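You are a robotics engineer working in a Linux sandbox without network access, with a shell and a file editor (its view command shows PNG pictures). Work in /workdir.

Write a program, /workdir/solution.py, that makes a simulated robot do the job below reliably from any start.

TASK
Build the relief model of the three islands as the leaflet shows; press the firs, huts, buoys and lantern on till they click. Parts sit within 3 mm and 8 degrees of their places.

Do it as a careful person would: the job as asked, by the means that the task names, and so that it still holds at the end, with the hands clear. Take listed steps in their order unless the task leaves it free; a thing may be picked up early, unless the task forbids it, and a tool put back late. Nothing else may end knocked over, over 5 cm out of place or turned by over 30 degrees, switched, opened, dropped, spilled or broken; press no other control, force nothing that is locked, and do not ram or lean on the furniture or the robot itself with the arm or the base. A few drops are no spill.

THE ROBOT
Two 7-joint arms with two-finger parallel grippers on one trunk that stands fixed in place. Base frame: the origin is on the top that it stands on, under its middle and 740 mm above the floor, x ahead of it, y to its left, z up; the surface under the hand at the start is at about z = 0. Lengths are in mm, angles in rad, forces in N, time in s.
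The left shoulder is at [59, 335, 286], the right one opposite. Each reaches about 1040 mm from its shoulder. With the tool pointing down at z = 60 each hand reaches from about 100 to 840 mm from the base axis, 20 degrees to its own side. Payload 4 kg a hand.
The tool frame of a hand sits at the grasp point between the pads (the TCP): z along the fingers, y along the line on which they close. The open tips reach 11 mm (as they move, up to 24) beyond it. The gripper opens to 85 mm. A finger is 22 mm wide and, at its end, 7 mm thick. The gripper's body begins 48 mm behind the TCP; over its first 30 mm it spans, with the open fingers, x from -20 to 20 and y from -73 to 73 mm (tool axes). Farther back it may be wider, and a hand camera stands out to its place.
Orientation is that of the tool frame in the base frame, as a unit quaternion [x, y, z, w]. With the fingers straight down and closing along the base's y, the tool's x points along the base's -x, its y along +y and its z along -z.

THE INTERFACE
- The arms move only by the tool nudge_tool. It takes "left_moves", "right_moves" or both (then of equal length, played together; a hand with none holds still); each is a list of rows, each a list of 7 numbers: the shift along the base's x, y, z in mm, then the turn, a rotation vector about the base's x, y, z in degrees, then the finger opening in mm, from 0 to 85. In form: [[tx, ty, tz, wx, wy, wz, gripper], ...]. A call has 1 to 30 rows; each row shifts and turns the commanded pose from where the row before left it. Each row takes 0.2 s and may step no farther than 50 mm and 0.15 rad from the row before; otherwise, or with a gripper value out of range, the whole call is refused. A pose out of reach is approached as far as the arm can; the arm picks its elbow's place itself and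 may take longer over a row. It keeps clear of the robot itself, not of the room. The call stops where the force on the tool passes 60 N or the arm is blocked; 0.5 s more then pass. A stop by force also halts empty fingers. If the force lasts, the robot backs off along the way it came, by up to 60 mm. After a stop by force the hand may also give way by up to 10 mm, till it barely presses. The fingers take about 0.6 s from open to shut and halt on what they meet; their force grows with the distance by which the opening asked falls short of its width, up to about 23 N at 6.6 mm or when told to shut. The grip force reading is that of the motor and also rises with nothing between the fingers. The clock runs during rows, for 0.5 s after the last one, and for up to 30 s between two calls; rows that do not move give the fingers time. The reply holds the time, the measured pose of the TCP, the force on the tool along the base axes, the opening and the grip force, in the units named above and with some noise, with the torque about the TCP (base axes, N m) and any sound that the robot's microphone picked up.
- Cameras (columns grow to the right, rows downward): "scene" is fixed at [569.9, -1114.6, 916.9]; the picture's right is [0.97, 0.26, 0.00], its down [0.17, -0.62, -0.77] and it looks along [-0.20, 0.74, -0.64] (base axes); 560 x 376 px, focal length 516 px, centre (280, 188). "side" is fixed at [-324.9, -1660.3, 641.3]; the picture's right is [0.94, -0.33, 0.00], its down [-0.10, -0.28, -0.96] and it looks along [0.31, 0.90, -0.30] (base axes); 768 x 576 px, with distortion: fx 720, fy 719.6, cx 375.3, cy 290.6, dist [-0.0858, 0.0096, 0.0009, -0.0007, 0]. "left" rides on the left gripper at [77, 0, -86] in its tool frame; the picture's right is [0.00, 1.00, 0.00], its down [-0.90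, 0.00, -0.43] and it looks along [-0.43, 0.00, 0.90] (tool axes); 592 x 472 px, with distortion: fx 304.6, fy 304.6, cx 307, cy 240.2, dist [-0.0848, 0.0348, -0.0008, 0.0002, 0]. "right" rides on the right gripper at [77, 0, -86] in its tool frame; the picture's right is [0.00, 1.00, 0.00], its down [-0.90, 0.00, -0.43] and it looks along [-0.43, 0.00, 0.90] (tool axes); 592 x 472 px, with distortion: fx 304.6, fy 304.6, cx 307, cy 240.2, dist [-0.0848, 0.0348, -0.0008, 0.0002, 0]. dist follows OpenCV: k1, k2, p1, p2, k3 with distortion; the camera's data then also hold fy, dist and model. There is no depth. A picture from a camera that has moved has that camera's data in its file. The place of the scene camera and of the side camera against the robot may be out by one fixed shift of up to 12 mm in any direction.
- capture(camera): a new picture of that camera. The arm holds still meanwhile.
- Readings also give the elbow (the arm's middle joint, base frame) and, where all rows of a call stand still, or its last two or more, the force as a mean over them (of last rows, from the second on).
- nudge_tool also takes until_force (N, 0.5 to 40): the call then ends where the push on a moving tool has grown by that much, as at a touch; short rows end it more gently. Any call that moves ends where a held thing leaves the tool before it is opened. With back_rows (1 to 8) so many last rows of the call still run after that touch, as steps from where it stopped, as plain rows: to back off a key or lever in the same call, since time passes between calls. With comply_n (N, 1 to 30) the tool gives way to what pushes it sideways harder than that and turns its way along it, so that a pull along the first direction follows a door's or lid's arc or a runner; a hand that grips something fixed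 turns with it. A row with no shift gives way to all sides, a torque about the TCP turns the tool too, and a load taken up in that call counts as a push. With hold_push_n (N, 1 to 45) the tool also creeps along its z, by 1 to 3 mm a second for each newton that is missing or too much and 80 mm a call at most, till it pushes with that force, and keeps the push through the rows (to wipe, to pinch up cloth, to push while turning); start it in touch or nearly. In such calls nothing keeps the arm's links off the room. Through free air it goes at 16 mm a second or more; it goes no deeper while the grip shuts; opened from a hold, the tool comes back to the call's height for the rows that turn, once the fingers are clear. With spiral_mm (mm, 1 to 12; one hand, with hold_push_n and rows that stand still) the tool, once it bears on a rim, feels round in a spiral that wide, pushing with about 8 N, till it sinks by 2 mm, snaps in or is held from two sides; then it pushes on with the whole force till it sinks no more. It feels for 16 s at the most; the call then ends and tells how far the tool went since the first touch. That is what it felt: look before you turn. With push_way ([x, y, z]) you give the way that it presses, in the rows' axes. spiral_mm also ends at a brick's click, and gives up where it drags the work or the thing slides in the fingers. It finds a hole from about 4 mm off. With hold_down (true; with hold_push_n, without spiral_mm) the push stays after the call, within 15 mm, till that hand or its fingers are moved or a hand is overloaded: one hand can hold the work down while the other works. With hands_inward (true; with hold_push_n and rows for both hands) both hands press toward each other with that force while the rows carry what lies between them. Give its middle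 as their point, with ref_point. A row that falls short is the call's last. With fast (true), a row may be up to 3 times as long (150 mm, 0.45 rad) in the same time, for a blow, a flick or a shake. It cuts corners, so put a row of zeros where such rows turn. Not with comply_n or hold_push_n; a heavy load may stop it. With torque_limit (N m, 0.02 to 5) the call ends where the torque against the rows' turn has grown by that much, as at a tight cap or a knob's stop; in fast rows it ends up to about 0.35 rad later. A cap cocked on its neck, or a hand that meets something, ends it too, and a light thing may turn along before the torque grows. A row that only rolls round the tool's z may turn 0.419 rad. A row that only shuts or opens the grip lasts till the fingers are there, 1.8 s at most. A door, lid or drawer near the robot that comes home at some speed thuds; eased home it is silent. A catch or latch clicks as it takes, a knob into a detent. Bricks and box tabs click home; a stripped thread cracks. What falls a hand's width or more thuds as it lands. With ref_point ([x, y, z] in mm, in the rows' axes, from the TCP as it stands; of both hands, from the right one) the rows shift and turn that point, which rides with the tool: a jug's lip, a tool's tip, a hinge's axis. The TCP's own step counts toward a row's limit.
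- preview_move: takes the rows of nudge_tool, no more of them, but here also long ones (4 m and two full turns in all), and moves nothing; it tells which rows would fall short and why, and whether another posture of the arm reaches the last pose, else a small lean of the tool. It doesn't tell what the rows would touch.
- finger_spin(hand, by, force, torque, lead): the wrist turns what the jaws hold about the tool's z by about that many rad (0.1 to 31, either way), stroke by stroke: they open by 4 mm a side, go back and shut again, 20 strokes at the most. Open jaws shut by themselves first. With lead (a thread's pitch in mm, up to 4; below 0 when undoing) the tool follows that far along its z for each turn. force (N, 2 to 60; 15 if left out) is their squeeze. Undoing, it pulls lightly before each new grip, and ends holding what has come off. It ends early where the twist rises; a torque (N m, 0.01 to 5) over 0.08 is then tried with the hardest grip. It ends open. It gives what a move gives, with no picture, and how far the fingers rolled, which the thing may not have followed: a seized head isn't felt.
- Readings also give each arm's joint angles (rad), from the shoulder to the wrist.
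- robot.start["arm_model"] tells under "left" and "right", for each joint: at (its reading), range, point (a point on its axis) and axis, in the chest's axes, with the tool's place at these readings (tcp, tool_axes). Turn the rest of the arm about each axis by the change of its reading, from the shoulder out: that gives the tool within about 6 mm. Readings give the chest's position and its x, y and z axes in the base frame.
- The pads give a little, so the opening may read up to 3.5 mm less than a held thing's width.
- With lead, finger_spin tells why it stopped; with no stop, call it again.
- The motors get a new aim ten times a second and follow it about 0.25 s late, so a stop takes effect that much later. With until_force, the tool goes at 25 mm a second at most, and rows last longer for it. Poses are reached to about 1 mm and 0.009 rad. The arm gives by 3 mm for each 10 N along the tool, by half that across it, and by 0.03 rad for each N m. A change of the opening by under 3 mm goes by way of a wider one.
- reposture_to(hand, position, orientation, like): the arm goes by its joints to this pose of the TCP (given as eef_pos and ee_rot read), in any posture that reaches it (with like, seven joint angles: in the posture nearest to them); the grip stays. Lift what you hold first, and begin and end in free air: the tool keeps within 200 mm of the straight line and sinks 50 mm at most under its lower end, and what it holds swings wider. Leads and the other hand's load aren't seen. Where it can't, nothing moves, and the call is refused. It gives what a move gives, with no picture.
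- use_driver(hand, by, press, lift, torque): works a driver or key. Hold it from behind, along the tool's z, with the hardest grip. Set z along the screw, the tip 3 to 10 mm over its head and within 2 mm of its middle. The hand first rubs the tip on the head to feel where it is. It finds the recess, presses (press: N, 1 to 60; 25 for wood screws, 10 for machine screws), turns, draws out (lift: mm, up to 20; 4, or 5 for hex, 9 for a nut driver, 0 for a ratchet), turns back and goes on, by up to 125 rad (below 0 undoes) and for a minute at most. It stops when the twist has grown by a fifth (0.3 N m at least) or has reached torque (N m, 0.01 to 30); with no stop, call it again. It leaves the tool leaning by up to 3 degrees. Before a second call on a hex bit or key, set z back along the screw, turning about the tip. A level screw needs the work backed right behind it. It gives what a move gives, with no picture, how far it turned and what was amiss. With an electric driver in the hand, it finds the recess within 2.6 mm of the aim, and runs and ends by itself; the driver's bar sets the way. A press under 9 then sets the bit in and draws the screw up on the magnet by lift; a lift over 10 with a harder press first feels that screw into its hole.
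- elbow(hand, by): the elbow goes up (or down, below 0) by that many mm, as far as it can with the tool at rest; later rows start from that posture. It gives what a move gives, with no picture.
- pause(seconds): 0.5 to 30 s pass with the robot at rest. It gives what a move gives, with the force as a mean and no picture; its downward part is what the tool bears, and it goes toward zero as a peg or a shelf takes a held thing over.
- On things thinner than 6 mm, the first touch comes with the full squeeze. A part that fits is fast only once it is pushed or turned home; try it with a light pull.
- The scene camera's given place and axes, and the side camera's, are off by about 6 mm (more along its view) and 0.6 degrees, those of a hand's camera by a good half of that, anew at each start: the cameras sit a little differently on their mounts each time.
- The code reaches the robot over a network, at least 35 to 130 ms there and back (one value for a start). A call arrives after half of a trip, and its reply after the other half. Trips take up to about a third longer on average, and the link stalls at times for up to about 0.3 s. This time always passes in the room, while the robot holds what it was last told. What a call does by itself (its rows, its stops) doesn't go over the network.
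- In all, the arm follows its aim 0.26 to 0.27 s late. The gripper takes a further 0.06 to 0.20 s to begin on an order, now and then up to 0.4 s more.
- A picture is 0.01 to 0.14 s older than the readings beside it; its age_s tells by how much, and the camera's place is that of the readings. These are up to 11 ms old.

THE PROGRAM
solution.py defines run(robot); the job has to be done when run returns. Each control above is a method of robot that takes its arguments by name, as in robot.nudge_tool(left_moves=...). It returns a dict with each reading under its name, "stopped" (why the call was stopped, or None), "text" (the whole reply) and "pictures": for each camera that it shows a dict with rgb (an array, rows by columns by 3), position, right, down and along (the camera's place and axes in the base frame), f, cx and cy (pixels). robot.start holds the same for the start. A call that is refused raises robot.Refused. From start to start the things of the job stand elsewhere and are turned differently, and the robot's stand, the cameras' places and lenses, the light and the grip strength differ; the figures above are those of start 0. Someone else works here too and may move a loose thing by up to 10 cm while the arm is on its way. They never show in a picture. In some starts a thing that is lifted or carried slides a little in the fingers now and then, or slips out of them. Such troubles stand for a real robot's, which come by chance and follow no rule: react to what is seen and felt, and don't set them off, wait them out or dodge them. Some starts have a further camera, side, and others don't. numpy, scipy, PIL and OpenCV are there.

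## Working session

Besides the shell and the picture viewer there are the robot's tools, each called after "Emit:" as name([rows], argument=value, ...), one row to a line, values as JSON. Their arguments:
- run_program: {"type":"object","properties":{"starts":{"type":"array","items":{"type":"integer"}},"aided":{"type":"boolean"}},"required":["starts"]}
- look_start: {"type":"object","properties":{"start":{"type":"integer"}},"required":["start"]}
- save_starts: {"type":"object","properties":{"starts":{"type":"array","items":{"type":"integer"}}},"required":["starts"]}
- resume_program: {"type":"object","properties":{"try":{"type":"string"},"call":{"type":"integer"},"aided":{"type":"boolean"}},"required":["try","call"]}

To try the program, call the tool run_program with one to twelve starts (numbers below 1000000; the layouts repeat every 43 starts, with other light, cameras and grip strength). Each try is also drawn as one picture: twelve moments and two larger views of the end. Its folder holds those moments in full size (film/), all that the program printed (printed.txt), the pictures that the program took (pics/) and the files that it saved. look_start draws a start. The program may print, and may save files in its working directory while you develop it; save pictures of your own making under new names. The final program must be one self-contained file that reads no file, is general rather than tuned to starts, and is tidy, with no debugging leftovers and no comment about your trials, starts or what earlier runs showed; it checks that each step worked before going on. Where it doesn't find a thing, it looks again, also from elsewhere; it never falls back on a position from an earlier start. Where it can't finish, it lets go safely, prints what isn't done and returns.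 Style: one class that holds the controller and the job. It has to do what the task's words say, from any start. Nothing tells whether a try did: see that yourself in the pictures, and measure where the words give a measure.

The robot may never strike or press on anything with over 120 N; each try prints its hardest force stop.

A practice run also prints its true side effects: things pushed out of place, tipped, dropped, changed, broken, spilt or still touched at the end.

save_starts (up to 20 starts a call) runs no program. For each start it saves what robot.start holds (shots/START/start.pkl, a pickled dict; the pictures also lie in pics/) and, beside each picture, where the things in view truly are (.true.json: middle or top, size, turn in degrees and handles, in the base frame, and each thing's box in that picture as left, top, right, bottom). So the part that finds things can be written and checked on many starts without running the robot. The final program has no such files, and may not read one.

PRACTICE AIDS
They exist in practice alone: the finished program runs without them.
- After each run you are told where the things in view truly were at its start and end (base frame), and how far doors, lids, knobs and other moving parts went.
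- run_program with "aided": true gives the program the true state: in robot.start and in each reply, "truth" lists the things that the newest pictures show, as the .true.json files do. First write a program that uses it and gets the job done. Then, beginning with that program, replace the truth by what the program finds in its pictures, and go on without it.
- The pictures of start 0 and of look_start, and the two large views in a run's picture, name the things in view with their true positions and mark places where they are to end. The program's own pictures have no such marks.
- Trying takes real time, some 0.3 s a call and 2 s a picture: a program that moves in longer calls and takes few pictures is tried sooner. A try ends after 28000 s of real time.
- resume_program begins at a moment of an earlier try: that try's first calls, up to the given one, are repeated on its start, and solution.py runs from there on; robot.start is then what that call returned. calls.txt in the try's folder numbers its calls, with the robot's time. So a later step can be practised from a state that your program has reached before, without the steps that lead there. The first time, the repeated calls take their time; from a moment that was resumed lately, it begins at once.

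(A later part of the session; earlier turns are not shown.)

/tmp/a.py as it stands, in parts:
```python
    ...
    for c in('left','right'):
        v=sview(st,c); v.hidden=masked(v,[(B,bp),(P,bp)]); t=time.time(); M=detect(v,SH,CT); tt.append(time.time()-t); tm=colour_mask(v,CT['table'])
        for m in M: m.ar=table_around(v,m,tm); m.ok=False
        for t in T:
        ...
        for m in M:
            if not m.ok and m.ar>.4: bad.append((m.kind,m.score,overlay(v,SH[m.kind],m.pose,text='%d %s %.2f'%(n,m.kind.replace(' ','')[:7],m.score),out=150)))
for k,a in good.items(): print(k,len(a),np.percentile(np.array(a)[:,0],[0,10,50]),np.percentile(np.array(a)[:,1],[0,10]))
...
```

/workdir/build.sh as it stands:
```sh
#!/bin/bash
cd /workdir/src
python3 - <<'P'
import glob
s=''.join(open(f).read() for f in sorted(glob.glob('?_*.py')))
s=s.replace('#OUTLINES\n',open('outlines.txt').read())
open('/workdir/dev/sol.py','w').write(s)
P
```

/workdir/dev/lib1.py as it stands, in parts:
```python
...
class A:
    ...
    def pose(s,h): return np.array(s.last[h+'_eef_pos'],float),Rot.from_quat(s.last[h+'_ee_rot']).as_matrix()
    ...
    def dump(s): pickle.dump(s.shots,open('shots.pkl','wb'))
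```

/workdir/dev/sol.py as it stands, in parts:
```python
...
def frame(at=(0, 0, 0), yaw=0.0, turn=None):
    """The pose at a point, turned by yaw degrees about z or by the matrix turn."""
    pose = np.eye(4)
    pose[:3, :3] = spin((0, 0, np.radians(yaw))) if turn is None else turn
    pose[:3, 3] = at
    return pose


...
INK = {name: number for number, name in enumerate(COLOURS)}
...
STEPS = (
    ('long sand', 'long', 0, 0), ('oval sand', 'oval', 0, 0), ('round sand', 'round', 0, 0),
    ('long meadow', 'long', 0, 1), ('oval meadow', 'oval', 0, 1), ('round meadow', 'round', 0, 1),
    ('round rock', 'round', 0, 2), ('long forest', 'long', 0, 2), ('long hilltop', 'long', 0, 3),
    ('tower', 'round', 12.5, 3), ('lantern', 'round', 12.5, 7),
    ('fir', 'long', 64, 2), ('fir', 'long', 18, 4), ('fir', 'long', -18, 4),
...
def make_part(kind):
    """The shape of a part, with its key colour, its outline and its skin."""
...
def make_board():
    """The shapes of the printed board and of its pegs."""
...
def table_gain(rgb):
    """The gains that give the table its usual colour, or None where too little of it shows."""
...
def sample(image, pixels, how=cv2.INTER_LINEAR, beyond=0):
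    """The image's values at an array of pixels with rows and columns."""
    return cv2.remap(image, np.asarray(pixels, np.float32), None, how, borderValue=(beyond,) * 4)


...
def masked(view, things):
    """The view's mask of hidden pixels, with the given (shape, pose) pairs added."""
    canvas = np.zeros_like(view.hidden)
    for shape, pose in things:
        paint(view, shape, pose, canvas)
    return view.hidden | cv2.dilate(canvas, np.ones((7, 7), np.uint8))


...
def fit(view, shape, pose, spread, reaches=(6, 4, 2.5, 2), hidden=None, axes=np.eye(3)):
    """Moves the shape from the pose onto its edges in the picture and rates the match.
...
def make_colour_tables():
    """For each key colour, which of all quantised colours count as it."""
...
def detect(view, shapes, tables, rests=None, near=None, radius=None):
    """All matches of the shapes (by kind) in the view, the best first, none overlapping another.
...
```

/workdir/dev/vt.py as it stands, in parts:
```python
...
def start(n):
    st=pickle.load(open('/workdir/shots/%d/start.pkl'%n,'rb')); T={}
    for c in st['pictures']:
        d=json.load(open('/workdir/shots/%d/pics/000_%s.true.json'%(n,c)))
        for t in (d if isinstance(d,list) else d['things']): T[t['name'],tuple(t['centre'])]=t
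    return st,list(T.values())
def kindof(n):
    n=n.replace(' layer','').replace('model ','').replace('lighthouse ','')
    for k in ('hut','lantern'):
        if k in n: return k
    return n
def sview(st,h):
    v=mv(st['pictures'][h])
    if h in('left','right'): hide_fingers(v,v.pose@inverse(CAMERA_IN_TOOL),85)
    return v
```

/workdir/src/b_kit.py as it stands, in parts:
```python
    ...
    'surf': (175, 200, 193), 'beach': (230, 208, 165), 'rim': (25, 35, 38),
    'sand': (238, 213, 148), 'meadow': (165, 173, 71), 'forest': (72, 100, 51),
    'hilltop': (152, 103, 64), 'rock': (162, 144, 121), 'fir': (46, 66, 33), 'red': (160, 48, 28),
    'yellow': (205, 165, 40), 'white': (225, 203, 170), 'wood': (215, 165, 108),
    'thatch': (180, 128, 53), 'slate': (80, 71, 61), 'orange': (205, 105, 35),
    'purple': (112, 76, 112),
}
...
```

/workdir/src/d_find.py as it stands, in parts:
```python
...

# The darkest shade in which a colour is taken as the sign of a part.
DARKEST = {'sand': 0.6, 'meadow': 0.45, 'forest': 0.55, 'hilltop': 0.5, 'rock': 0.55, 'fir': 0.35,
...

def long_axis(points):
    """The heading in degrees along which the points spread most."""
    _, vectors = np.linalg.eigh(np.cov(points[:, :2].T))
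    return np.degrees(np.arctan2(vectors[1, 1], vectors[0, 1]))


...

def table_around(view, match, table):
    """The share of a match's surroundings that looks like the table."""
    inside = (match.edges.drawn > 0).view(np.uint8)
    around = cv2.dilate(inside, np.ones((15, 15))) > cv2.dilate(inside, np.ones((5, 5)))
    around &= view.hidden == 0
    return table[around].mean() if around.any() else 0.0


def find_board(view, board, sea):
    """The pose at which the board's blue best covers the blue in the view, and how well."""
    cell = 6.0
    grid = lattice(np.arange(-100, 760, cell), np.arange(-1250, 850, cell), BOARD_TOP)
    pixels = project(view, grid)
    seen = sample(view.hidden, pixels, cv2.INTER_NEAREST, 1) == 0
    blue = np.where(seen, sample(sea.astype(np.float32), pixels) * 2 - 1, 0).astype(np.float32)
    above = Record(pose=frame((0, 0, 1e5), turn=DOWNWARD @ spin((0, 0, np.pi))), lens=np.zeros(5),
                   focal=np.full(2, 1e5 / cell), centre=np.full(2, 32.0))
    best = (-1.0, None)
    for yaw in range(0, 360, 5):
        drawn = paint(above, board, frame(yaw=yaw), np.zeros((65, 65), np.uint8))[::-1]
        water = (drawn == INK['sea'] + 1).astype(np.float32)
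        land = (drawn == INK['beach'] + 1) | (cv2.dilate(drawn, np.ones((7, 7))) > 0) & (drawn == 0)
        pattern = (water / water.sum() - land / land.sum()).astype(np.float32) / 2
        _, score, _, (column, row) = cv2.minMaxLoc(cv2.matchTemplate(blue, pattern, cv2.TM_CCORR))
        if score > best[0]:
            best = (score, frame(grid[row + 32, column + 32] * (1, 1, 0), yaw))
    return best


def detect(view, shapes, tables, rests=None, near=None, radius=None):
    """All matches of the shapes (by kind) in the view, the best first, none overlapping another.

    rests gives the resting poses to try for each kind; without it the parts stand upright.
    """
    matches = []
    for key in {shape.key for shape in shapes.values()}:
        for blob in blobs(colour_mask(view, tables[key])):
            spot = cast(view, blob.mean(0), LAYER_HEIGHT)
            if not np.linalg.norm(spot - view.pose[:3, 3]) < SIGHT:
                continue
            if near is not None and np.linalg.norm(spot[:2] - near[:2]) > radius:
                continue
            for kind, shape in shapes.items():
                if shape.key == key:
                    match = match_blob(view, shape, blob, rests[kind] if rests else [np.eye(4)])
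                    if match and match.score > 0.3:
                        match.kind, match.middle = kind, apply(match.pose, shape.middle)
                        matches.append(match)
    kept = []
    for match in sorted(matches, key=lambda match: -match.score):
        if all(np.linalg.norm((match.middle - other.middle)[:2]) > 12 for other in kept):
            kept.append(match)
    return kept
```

View /workdir/view/a.png

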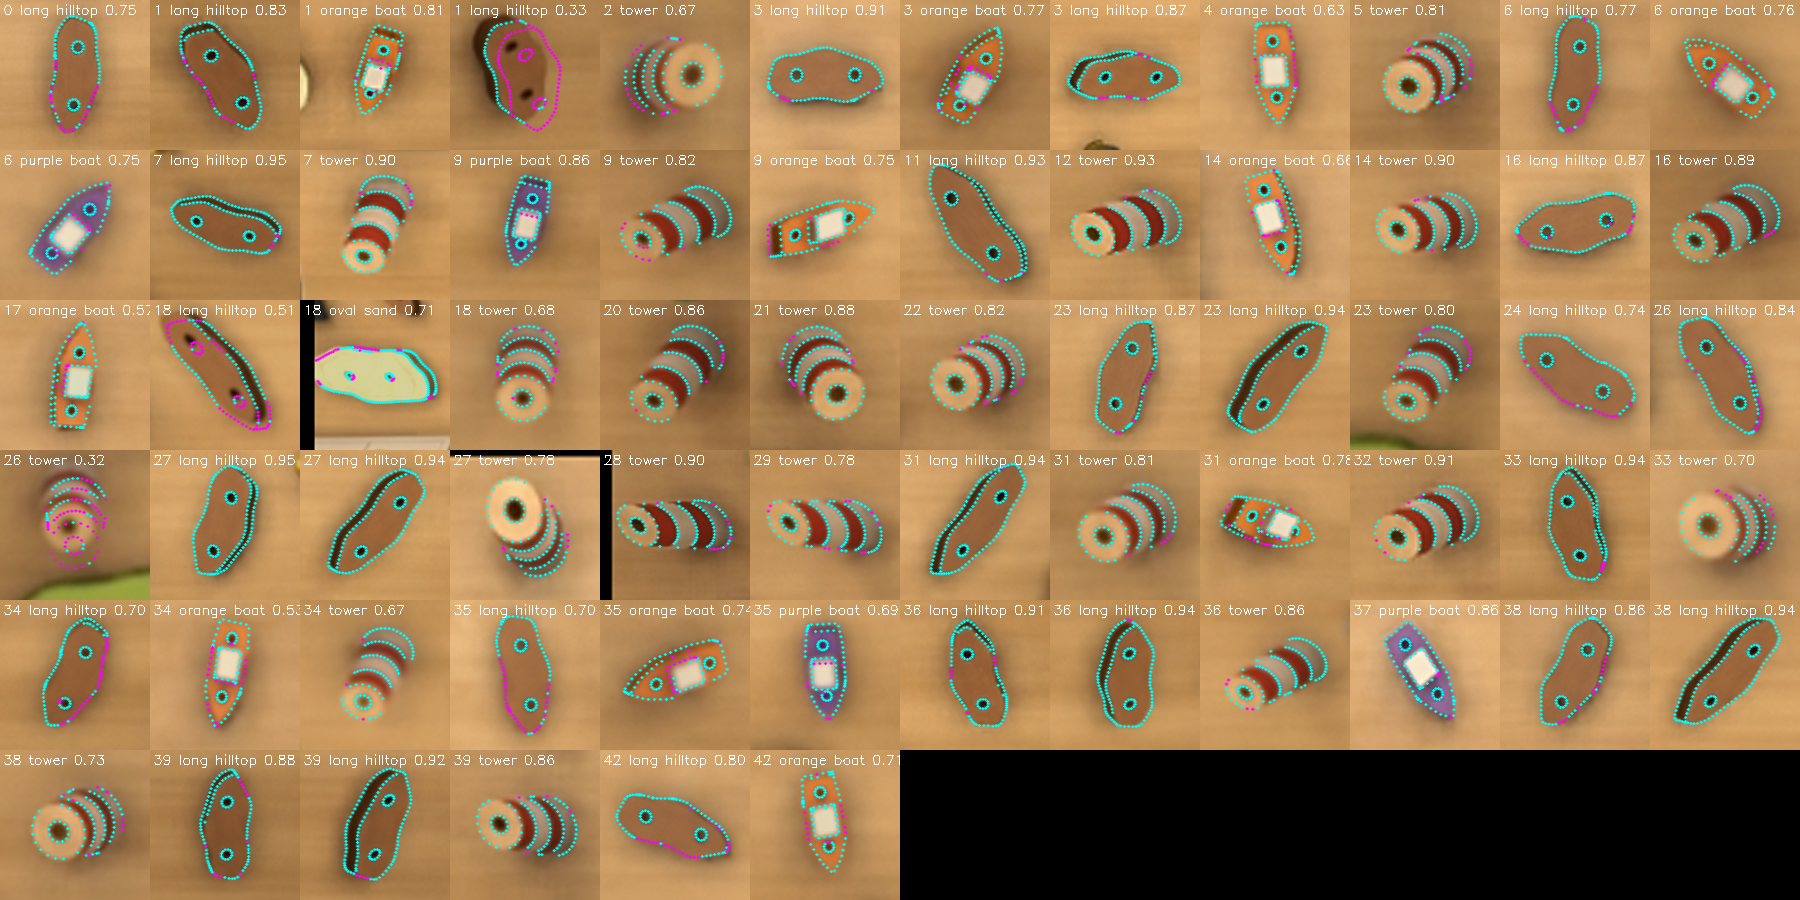

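View /workdir/view/b.png

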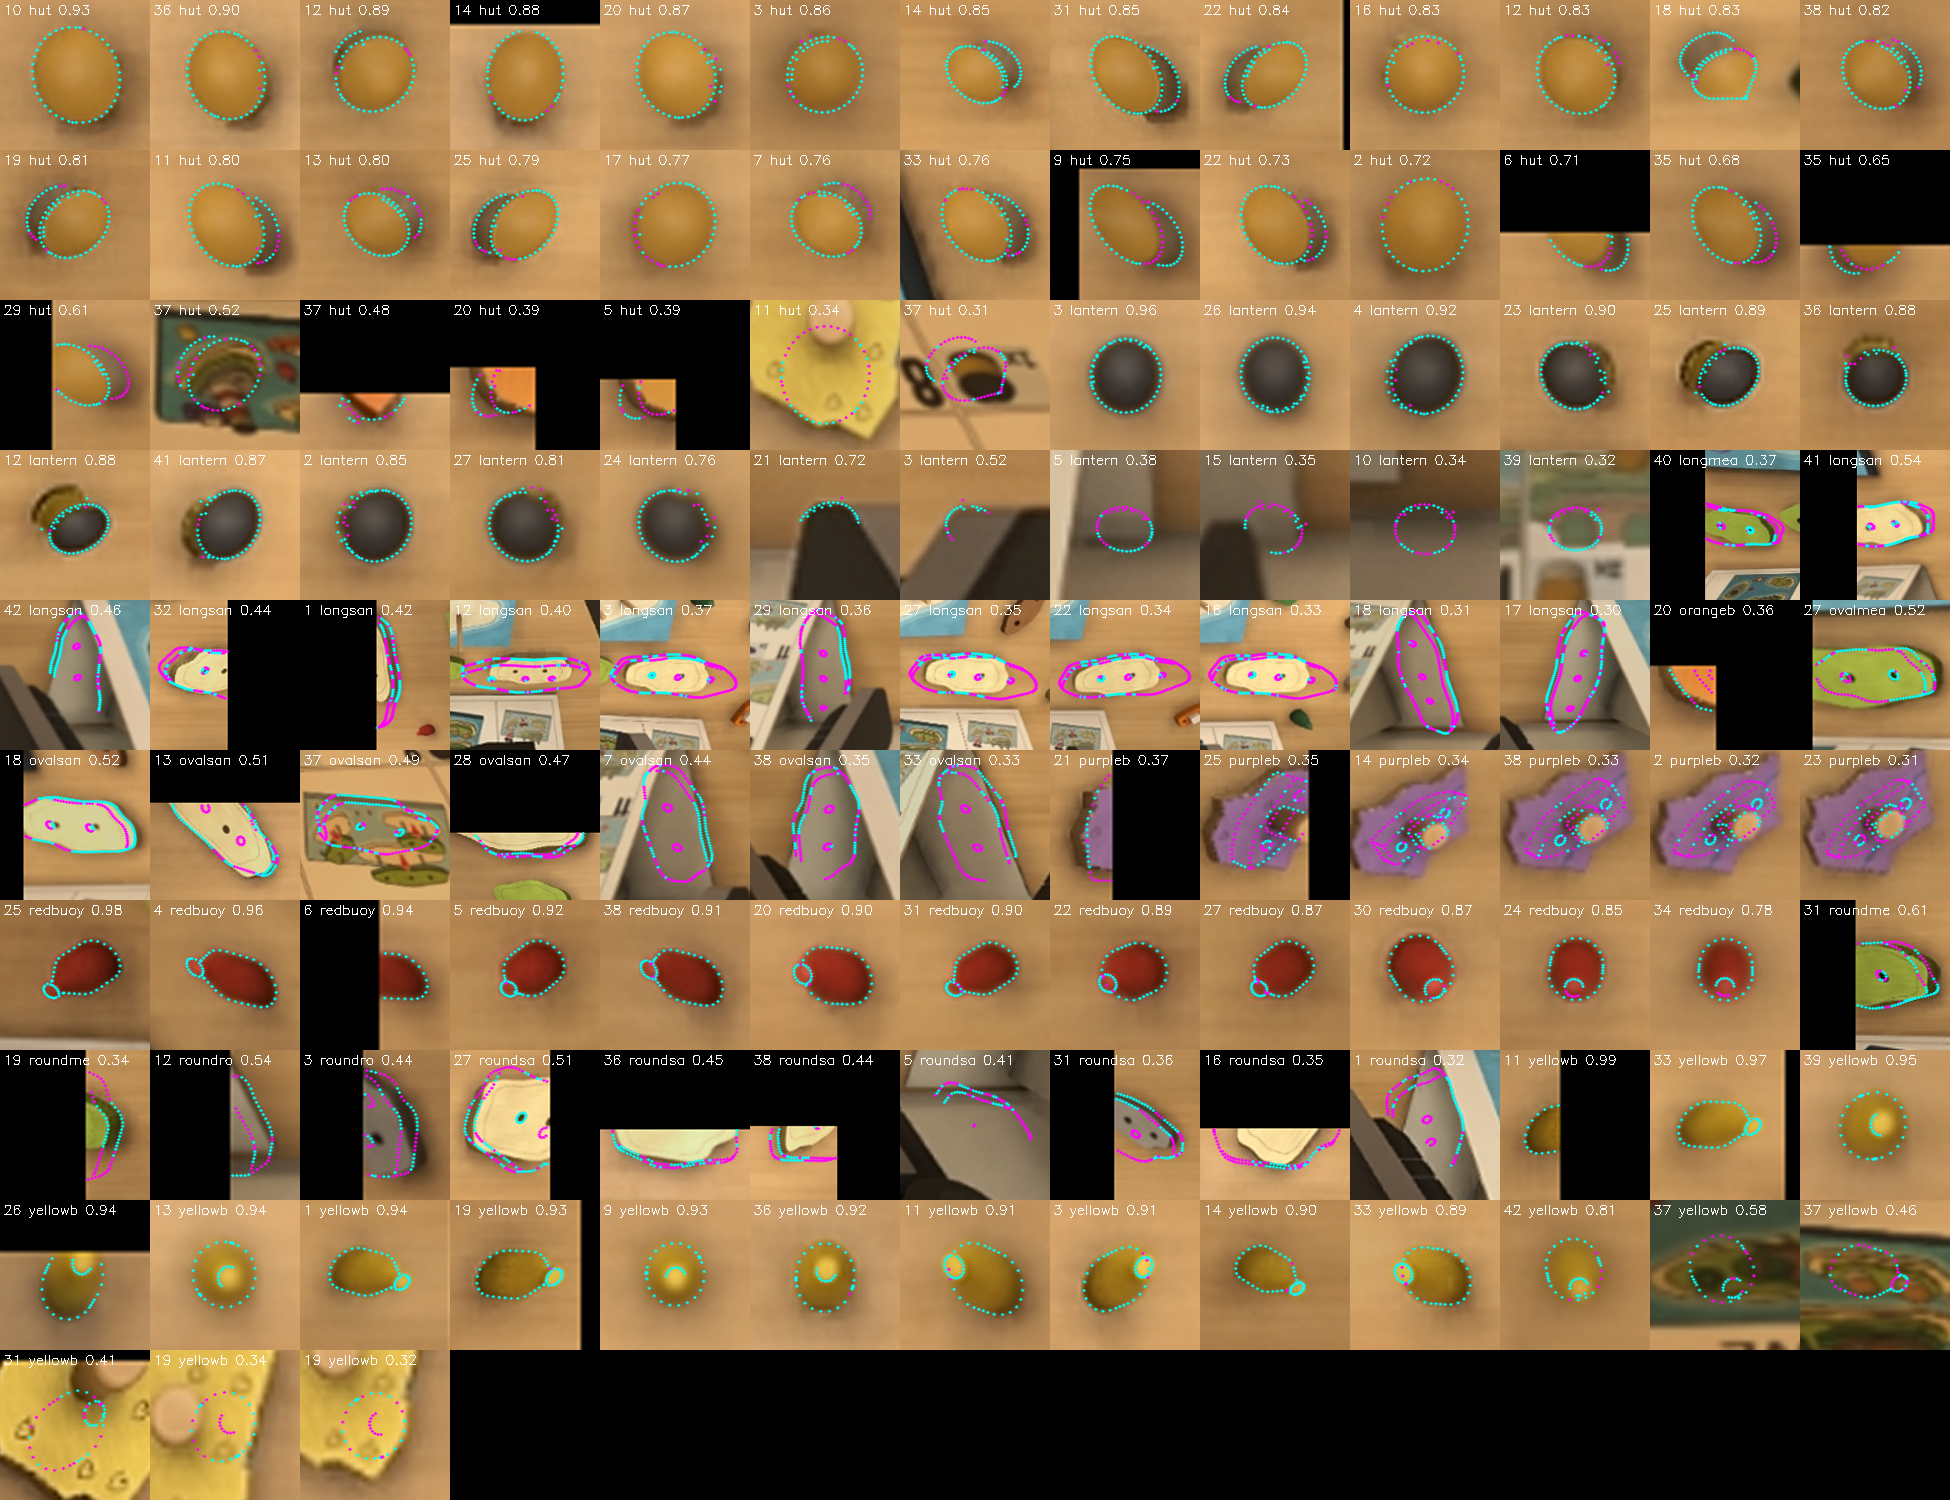

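```bash
cd /workdir; cat > /tmp/b.py <<'E'
import sys; sys.path.insert(0,'/workdir/dev')
from vt import *
import collections
B,P=make_board(); CT=make_colour_tables(); SH={k:make_part(k) for k in dict.fromkeys(s[0] for s in STEPS)}
px=collections.defaultdict(list); G=[]
for n in range(43):
    st,T=start(n); b=[t for t in T if 'board' in t['name']][0]; bp=frame((*b['centre'][:2],0),b['yaw'])
    for c in('left','right'):
        v=sview(st,c); g=table_gain(st['pictures'][c]['rgb']); G.append((n,*(g if g is not None else [0,0,0])))
        if n==37 and c=='right': continue
        v.hidden=masked(v,[(B,bp),(P,bp)]); sm=cv2.GaussianBlur(v.image,(0,0),.7)
        R=[(m.kind,m) for m in detect(v,{k:SH[k] for k in('hut','lantern','red buoy','yellow buoy')},CT) if m.score>.7]
        for t in T:
            k=kindof(t['name'])
            if k in SH and k not in('hut','lantern','red buoy','yellow buoy'):
                sh=SH[k]; R.append((k,fit(v,sh,frame((*t['centre'][:2],0),t['yaw'])@frame(-sh.middle*[1,1,0]),(6,6,.01,.01,.01,3),(8,4,2.5,2))))
        for k,r in R:
            if r.score>.65 and r.share>.9:
                d=r.edges.drawn; sh=SH[k]
                m=cv2.erode((d==INK[sh.key]+1).astype(np.uint8),None)>0
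                px[sh.key].append(sm[m][::1+m.sum()//100])
                i=(d>0).astype(np.uint8); m=(cv2.dilate(i,np.ones((25,25)))>cv2.dilate(i,np.ones((7,7))))&(v.hidden==0); px['table'].append(sm[m][::20])
px={k:np.vstack(a) for k,a in px.items()}; pickle.dump(px,open('/tmp/px.pkl','wb'))
for k,a in px.items():
    F=np.log(a+6); f=np.c_[F[:,0]-F[:,1],F[:,2]-F[:,1],F.mean(1)]
    print(k.ljust(8),np.median(a,0).round(),*[np.percentile(f[:,i],[2,15,50,85,98]) for i in range(3)])
G=np.array(G); r=np.log(G[:,[1,3]]/G[:,[2]]); print(np.percentile(r,[0,2,50,98,100],axis=0).T,np.percentile(G[:,2],[0,2,50,98,100]))
E
python3 /tmp/b.py
```

```text
thatch   [173. 125.  53.] [0.27 0.3  0.32 0.34 0.37] [-0.92 -0.87 -0.78 -0.68 -0.53] [4.45 4.57 4.71 4.84 4.92]
table    [187. 142.  88.] [0.21 0.25 0.27 0.28 0.3 ] [-0.5  -0.48 -0.45 -0.41 -0.34] [4.63 4.81 4.94 5.03 5.13]
meadow   [152. 160.  61.] [-0.07 -0.06 -0.05 -0.02  0.11] [-1.08 -0.96 -0.91 -0.83 -0.75] [3.97 4.61 4.79 4.9  4.98]
hilltop  [152. 102.  61.] [0.34 0.36 0.39 0.43 0.5 ] [-0.74 -0.54 -0.48 -0.42 -0.4 ] [3.7  4.34 4.65 4.72 4.8 ]
sand     [233. 211. 147.] [0.   0.06 0.11 0.15 0.26] [-0.53 -0.37 -0.35 -0.32 -0.3 ] [4.43 5.2  5.3  5.34 5.38]
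rock     [148. 131. 111.] [0.1  0.11 0.12 0.15 0.25] [-0.36 -0.2  -0.16 -0.15 -0.14] [4.11 4.64 4.91 4.98 5.05]
orange   [172.  96.  39.] [0.45 0.51 0.57 0.67 0.73] [-1.45 -1.15 -0.83 -0.67 -0.58] [3.74 3.99 4.54 4.78 4.89]
fir      [47. 62. 31.] [-0.4  -0.35 -0.25 -0.02  0.12] [-0.79 -0.67 -0.61 -0.55 -0.45] [3.51 3.75 3.93 4.15 4.42]
slate    [69. 58. 47.] [0.09 0.1  0.14 0.22 0.27] [-0.42 -0.3  -0.15 -0.1  -0.08] [3.84 3.95 4.14 4.35 4.48]
yellow   [155. 116.  30.] [0.19 0.24 0.28 0.31 0.34] [-1.42 -1.35 -1.22 -0.98 -0.83] [4.07 4.31 4.49 4.7  4.99]
forest   [ 82. 115.  56.] [-0.41 -0.38 -0.32 -0.2   0.05] [-0.89 -0.74 -0.66 -0.59 -0.54] [3.66 4.3  4.47 4.58 4.65]
purple   [112.  76. 104.] [0.3  0.32 0.37 0.45 0.52] [-0.16  0.13  0.3   0.4   0.45] [3.86 4.14 4.63 4.8  4.91]
red      [124.  42.  24.] [0.57 0.76 0.99 1.11 1.15] [-0.66 -0.56 -0.48 -0.39 -0.27] [3.71 3.89 4.05 4.27 4.52]
[[-0.1  -0.07 -0.01  0.04  0.07]
 [-0.19 -0.06  0.03  0.06  0.1 ]] [0.82 0.84 0.99 1.16 1.24]
```

```bash
cd /workdir/src; python3 - <<'E'
s=open('d_find.py').read()
old=s[s.index("# The darkest shade"):s.index("def long_axis(")]
new='''# The least and greatest log(red / green), log(blue / green) and log brightness of key colours.
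KEY_RANGES = {
    'table': ((0.19, -0.58, 4.0), (0.33, -0.32, 6.0)),
    'sea': ((-0.8, -0.08, 4.0), (-0.18, 0.3, 6.0)),
    'sand': ((-0.08, -0.52, 4.8), (0.19, -0.25, 6.0)),
    'meadow': ((-0.14, -1.25, 4.2), (0.07, -0.68, 5.3)),
    'forest': ((-0.55, -0.95, 3.9), (-0.15, -0.48, 4.9)),
    'hilltop': ((0.335, -0.62, 4.1), (0.48, -0.34, 4.95)),
    'rock': ((0.04, -0.29, 4.35), (0.21, -0.07, 5.2)),
    'fir': ((-0.55, -0.9, 3.0), (0.03, -0.38, 4.5)),
    'red': ((0.68, -0.8, 3.3), (1.5, -0.15, 5.0)),
    'yellow': ((0.14, -1.8, 3.8), (0.39, -0.92, 5.2)),
    'thatch': ((0.24, -1.05, 4.2), (0.41, -0.62, 5.1)),
    'slate': ((0.02, -0.3, 3.4), (0.23, 0.0, 4.6)),
    'orange': ((0.47, -1.6, 3.7), (0.82, -0.58, 5.1)),
    'purple': ((0.22, 0.05, 3.5), (0.62, 0.65, 5.1)),
}
BROKEN_KEYS = ('red', 'orange', 'purple')
SIGHT = 680.0


def colour_mask(view, key):
    if not hasattr(view, 'hues'):
        red, green, blue = cv2.split(np.log(cv2.GaussianBlur(view.image, (0, 0), 0.7) + 6))
        view.hues = cv2.merge([red - green, blue - green, (red + green + blue) / 3])
    return (cv2.inRange(view.hues, *KEY_RANGES[key]) > 0) & (view.hidden == 0)


def blobs(view, key):
    """The pixels of each patch of a key colour; where bands or a cabin cut it, of each group."""
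    mask = colour_mask(view, key).view(np.uint8)
    if key in BROKEN_KEYS:
        gap = int(4500 / view.pose[2, 3]) | 1
        mask = cv2.morphologyEx(mask, cv2.MORPH_OPEN, np.ones((2, 1)))
        labels, _ = ndimage.label(cv2.dilate(mask, np.ones((gap, gap))))
        labels *= mask
    else:
        labels, _ = ndimage.label(cv2.morphologyEx(mask, cv2.MORPH_OPEN, np.ones((3, 3))))
    for number, box in enumerate(ndimage.find_objects(labels), 1):
        rows, columns = np.nonzero(labels[box] == number)
        if len(rows) >= 10:
            yield np.c_[columns + box[1].start, rows + box[0].start]


'''
s=s.replace(old,new)
s=s.replace("def detect(view, shapes, tables, rests","def detect(view, shapes, rests").replace("blobs(colour_mask(view, tables[key]))","blobs(view, key)")
s=s.replace("def table_around(view, match, table):","def table_around(view, match):").replace("return table[around].mean()","return colour_mask(view, 'table')[around].mean()")
s=s.replace("def find_board(view, board, sea):","def find_board(view, board):").replace("    blue = np.where(seen, sample(sea.astype(np.float32), pixels) * 2 - 1, 0).astype(np.float32)","    blue = seen * (sample(colour_mask(view, 'sea').astype(np.float32), pixels) * 2 - 1)")
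open('d_find.py','w').write(s)
s=open('b_kit.py').read()
s=s.replace("'forest': (72, 100, 51)","'forest': (80, 114, 55)").replace("'yellow': (205, 165, 40)","'yellow': (200, 155, 40)").replace("'orange': (205, 105, 35)","'orange': (205, 116, 48)").replace("(112, 76, 112)","(118, 80, 114)").replace("(46, 66, 33)","(52, 72, 37)").replace("'meadow': (165, 173, 71)","'meadow': (162, 171, 66)")
open('b_kit.py','w').write(s)
E
../build.sh; sed -i 's/ CT=make_colour_tables();//; s/detect(v,SH,CT)/detect(v,SH)/; s/; tm=colour_mask(v,CT\[.table.\])//; s/table_around(v,m,tm)/table_around(v,m)/; /^for k,a in cols/d; s/if not m.ok and m.ar>.4:/if not m.ok and m.ar>.4 and m.share>.7 and (m.score<.72 or m.kind not in ("hut","lantern","red buoy","yellow buoy")):/' /tmp/a.py; python3 /tmp/a.py; python3 -c "
import cv2,numpy as np
a,b=[cv2.imread('/workdir/view/%s.png'%k) for k in 'ab']; cv2.imwrite('/workdir/view/a.png',np.vstack([np.pad(a,((0,20),(0,150),(0,0))),b]))"
```

```text
long meadow 69 [0.78 0.88 0.94] [0.92 1.  ]
long hilltop 35 [0.7  0.76 0.91] [1. 1.]
round sand 15 [0.58 0.68 0.9 ] [0.97 0.99]
oval sand 73 [0.56 0.77 0.89] [0.98 1.  ]
orange boat 40 [0.66 0.76 0.81] [0.97 1.  ]
round rock 33 [0.8  0.87 0.94] [1. 1.]
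oval meadow 48 [0.87 0.9  0.95] [0.93 1.  ]
fir 97 [0.64 0.78 0.85] [0. 1.]
long forest 43 [0.36 0.81 0.88] [0.93 1.  ]
purple boat 35 [0.37 0.69 0.79] [0.76 1.  ]
round meadow 37 [0.81 0.88 0.92] [0.95 1.  ]
long sand 18 [0.54 0.69 0.86] [0.99 1.  ]
tower 20 [0.8  0.81 0.88] [0.79 0.92]
16 113 [1.53 2.75]
```

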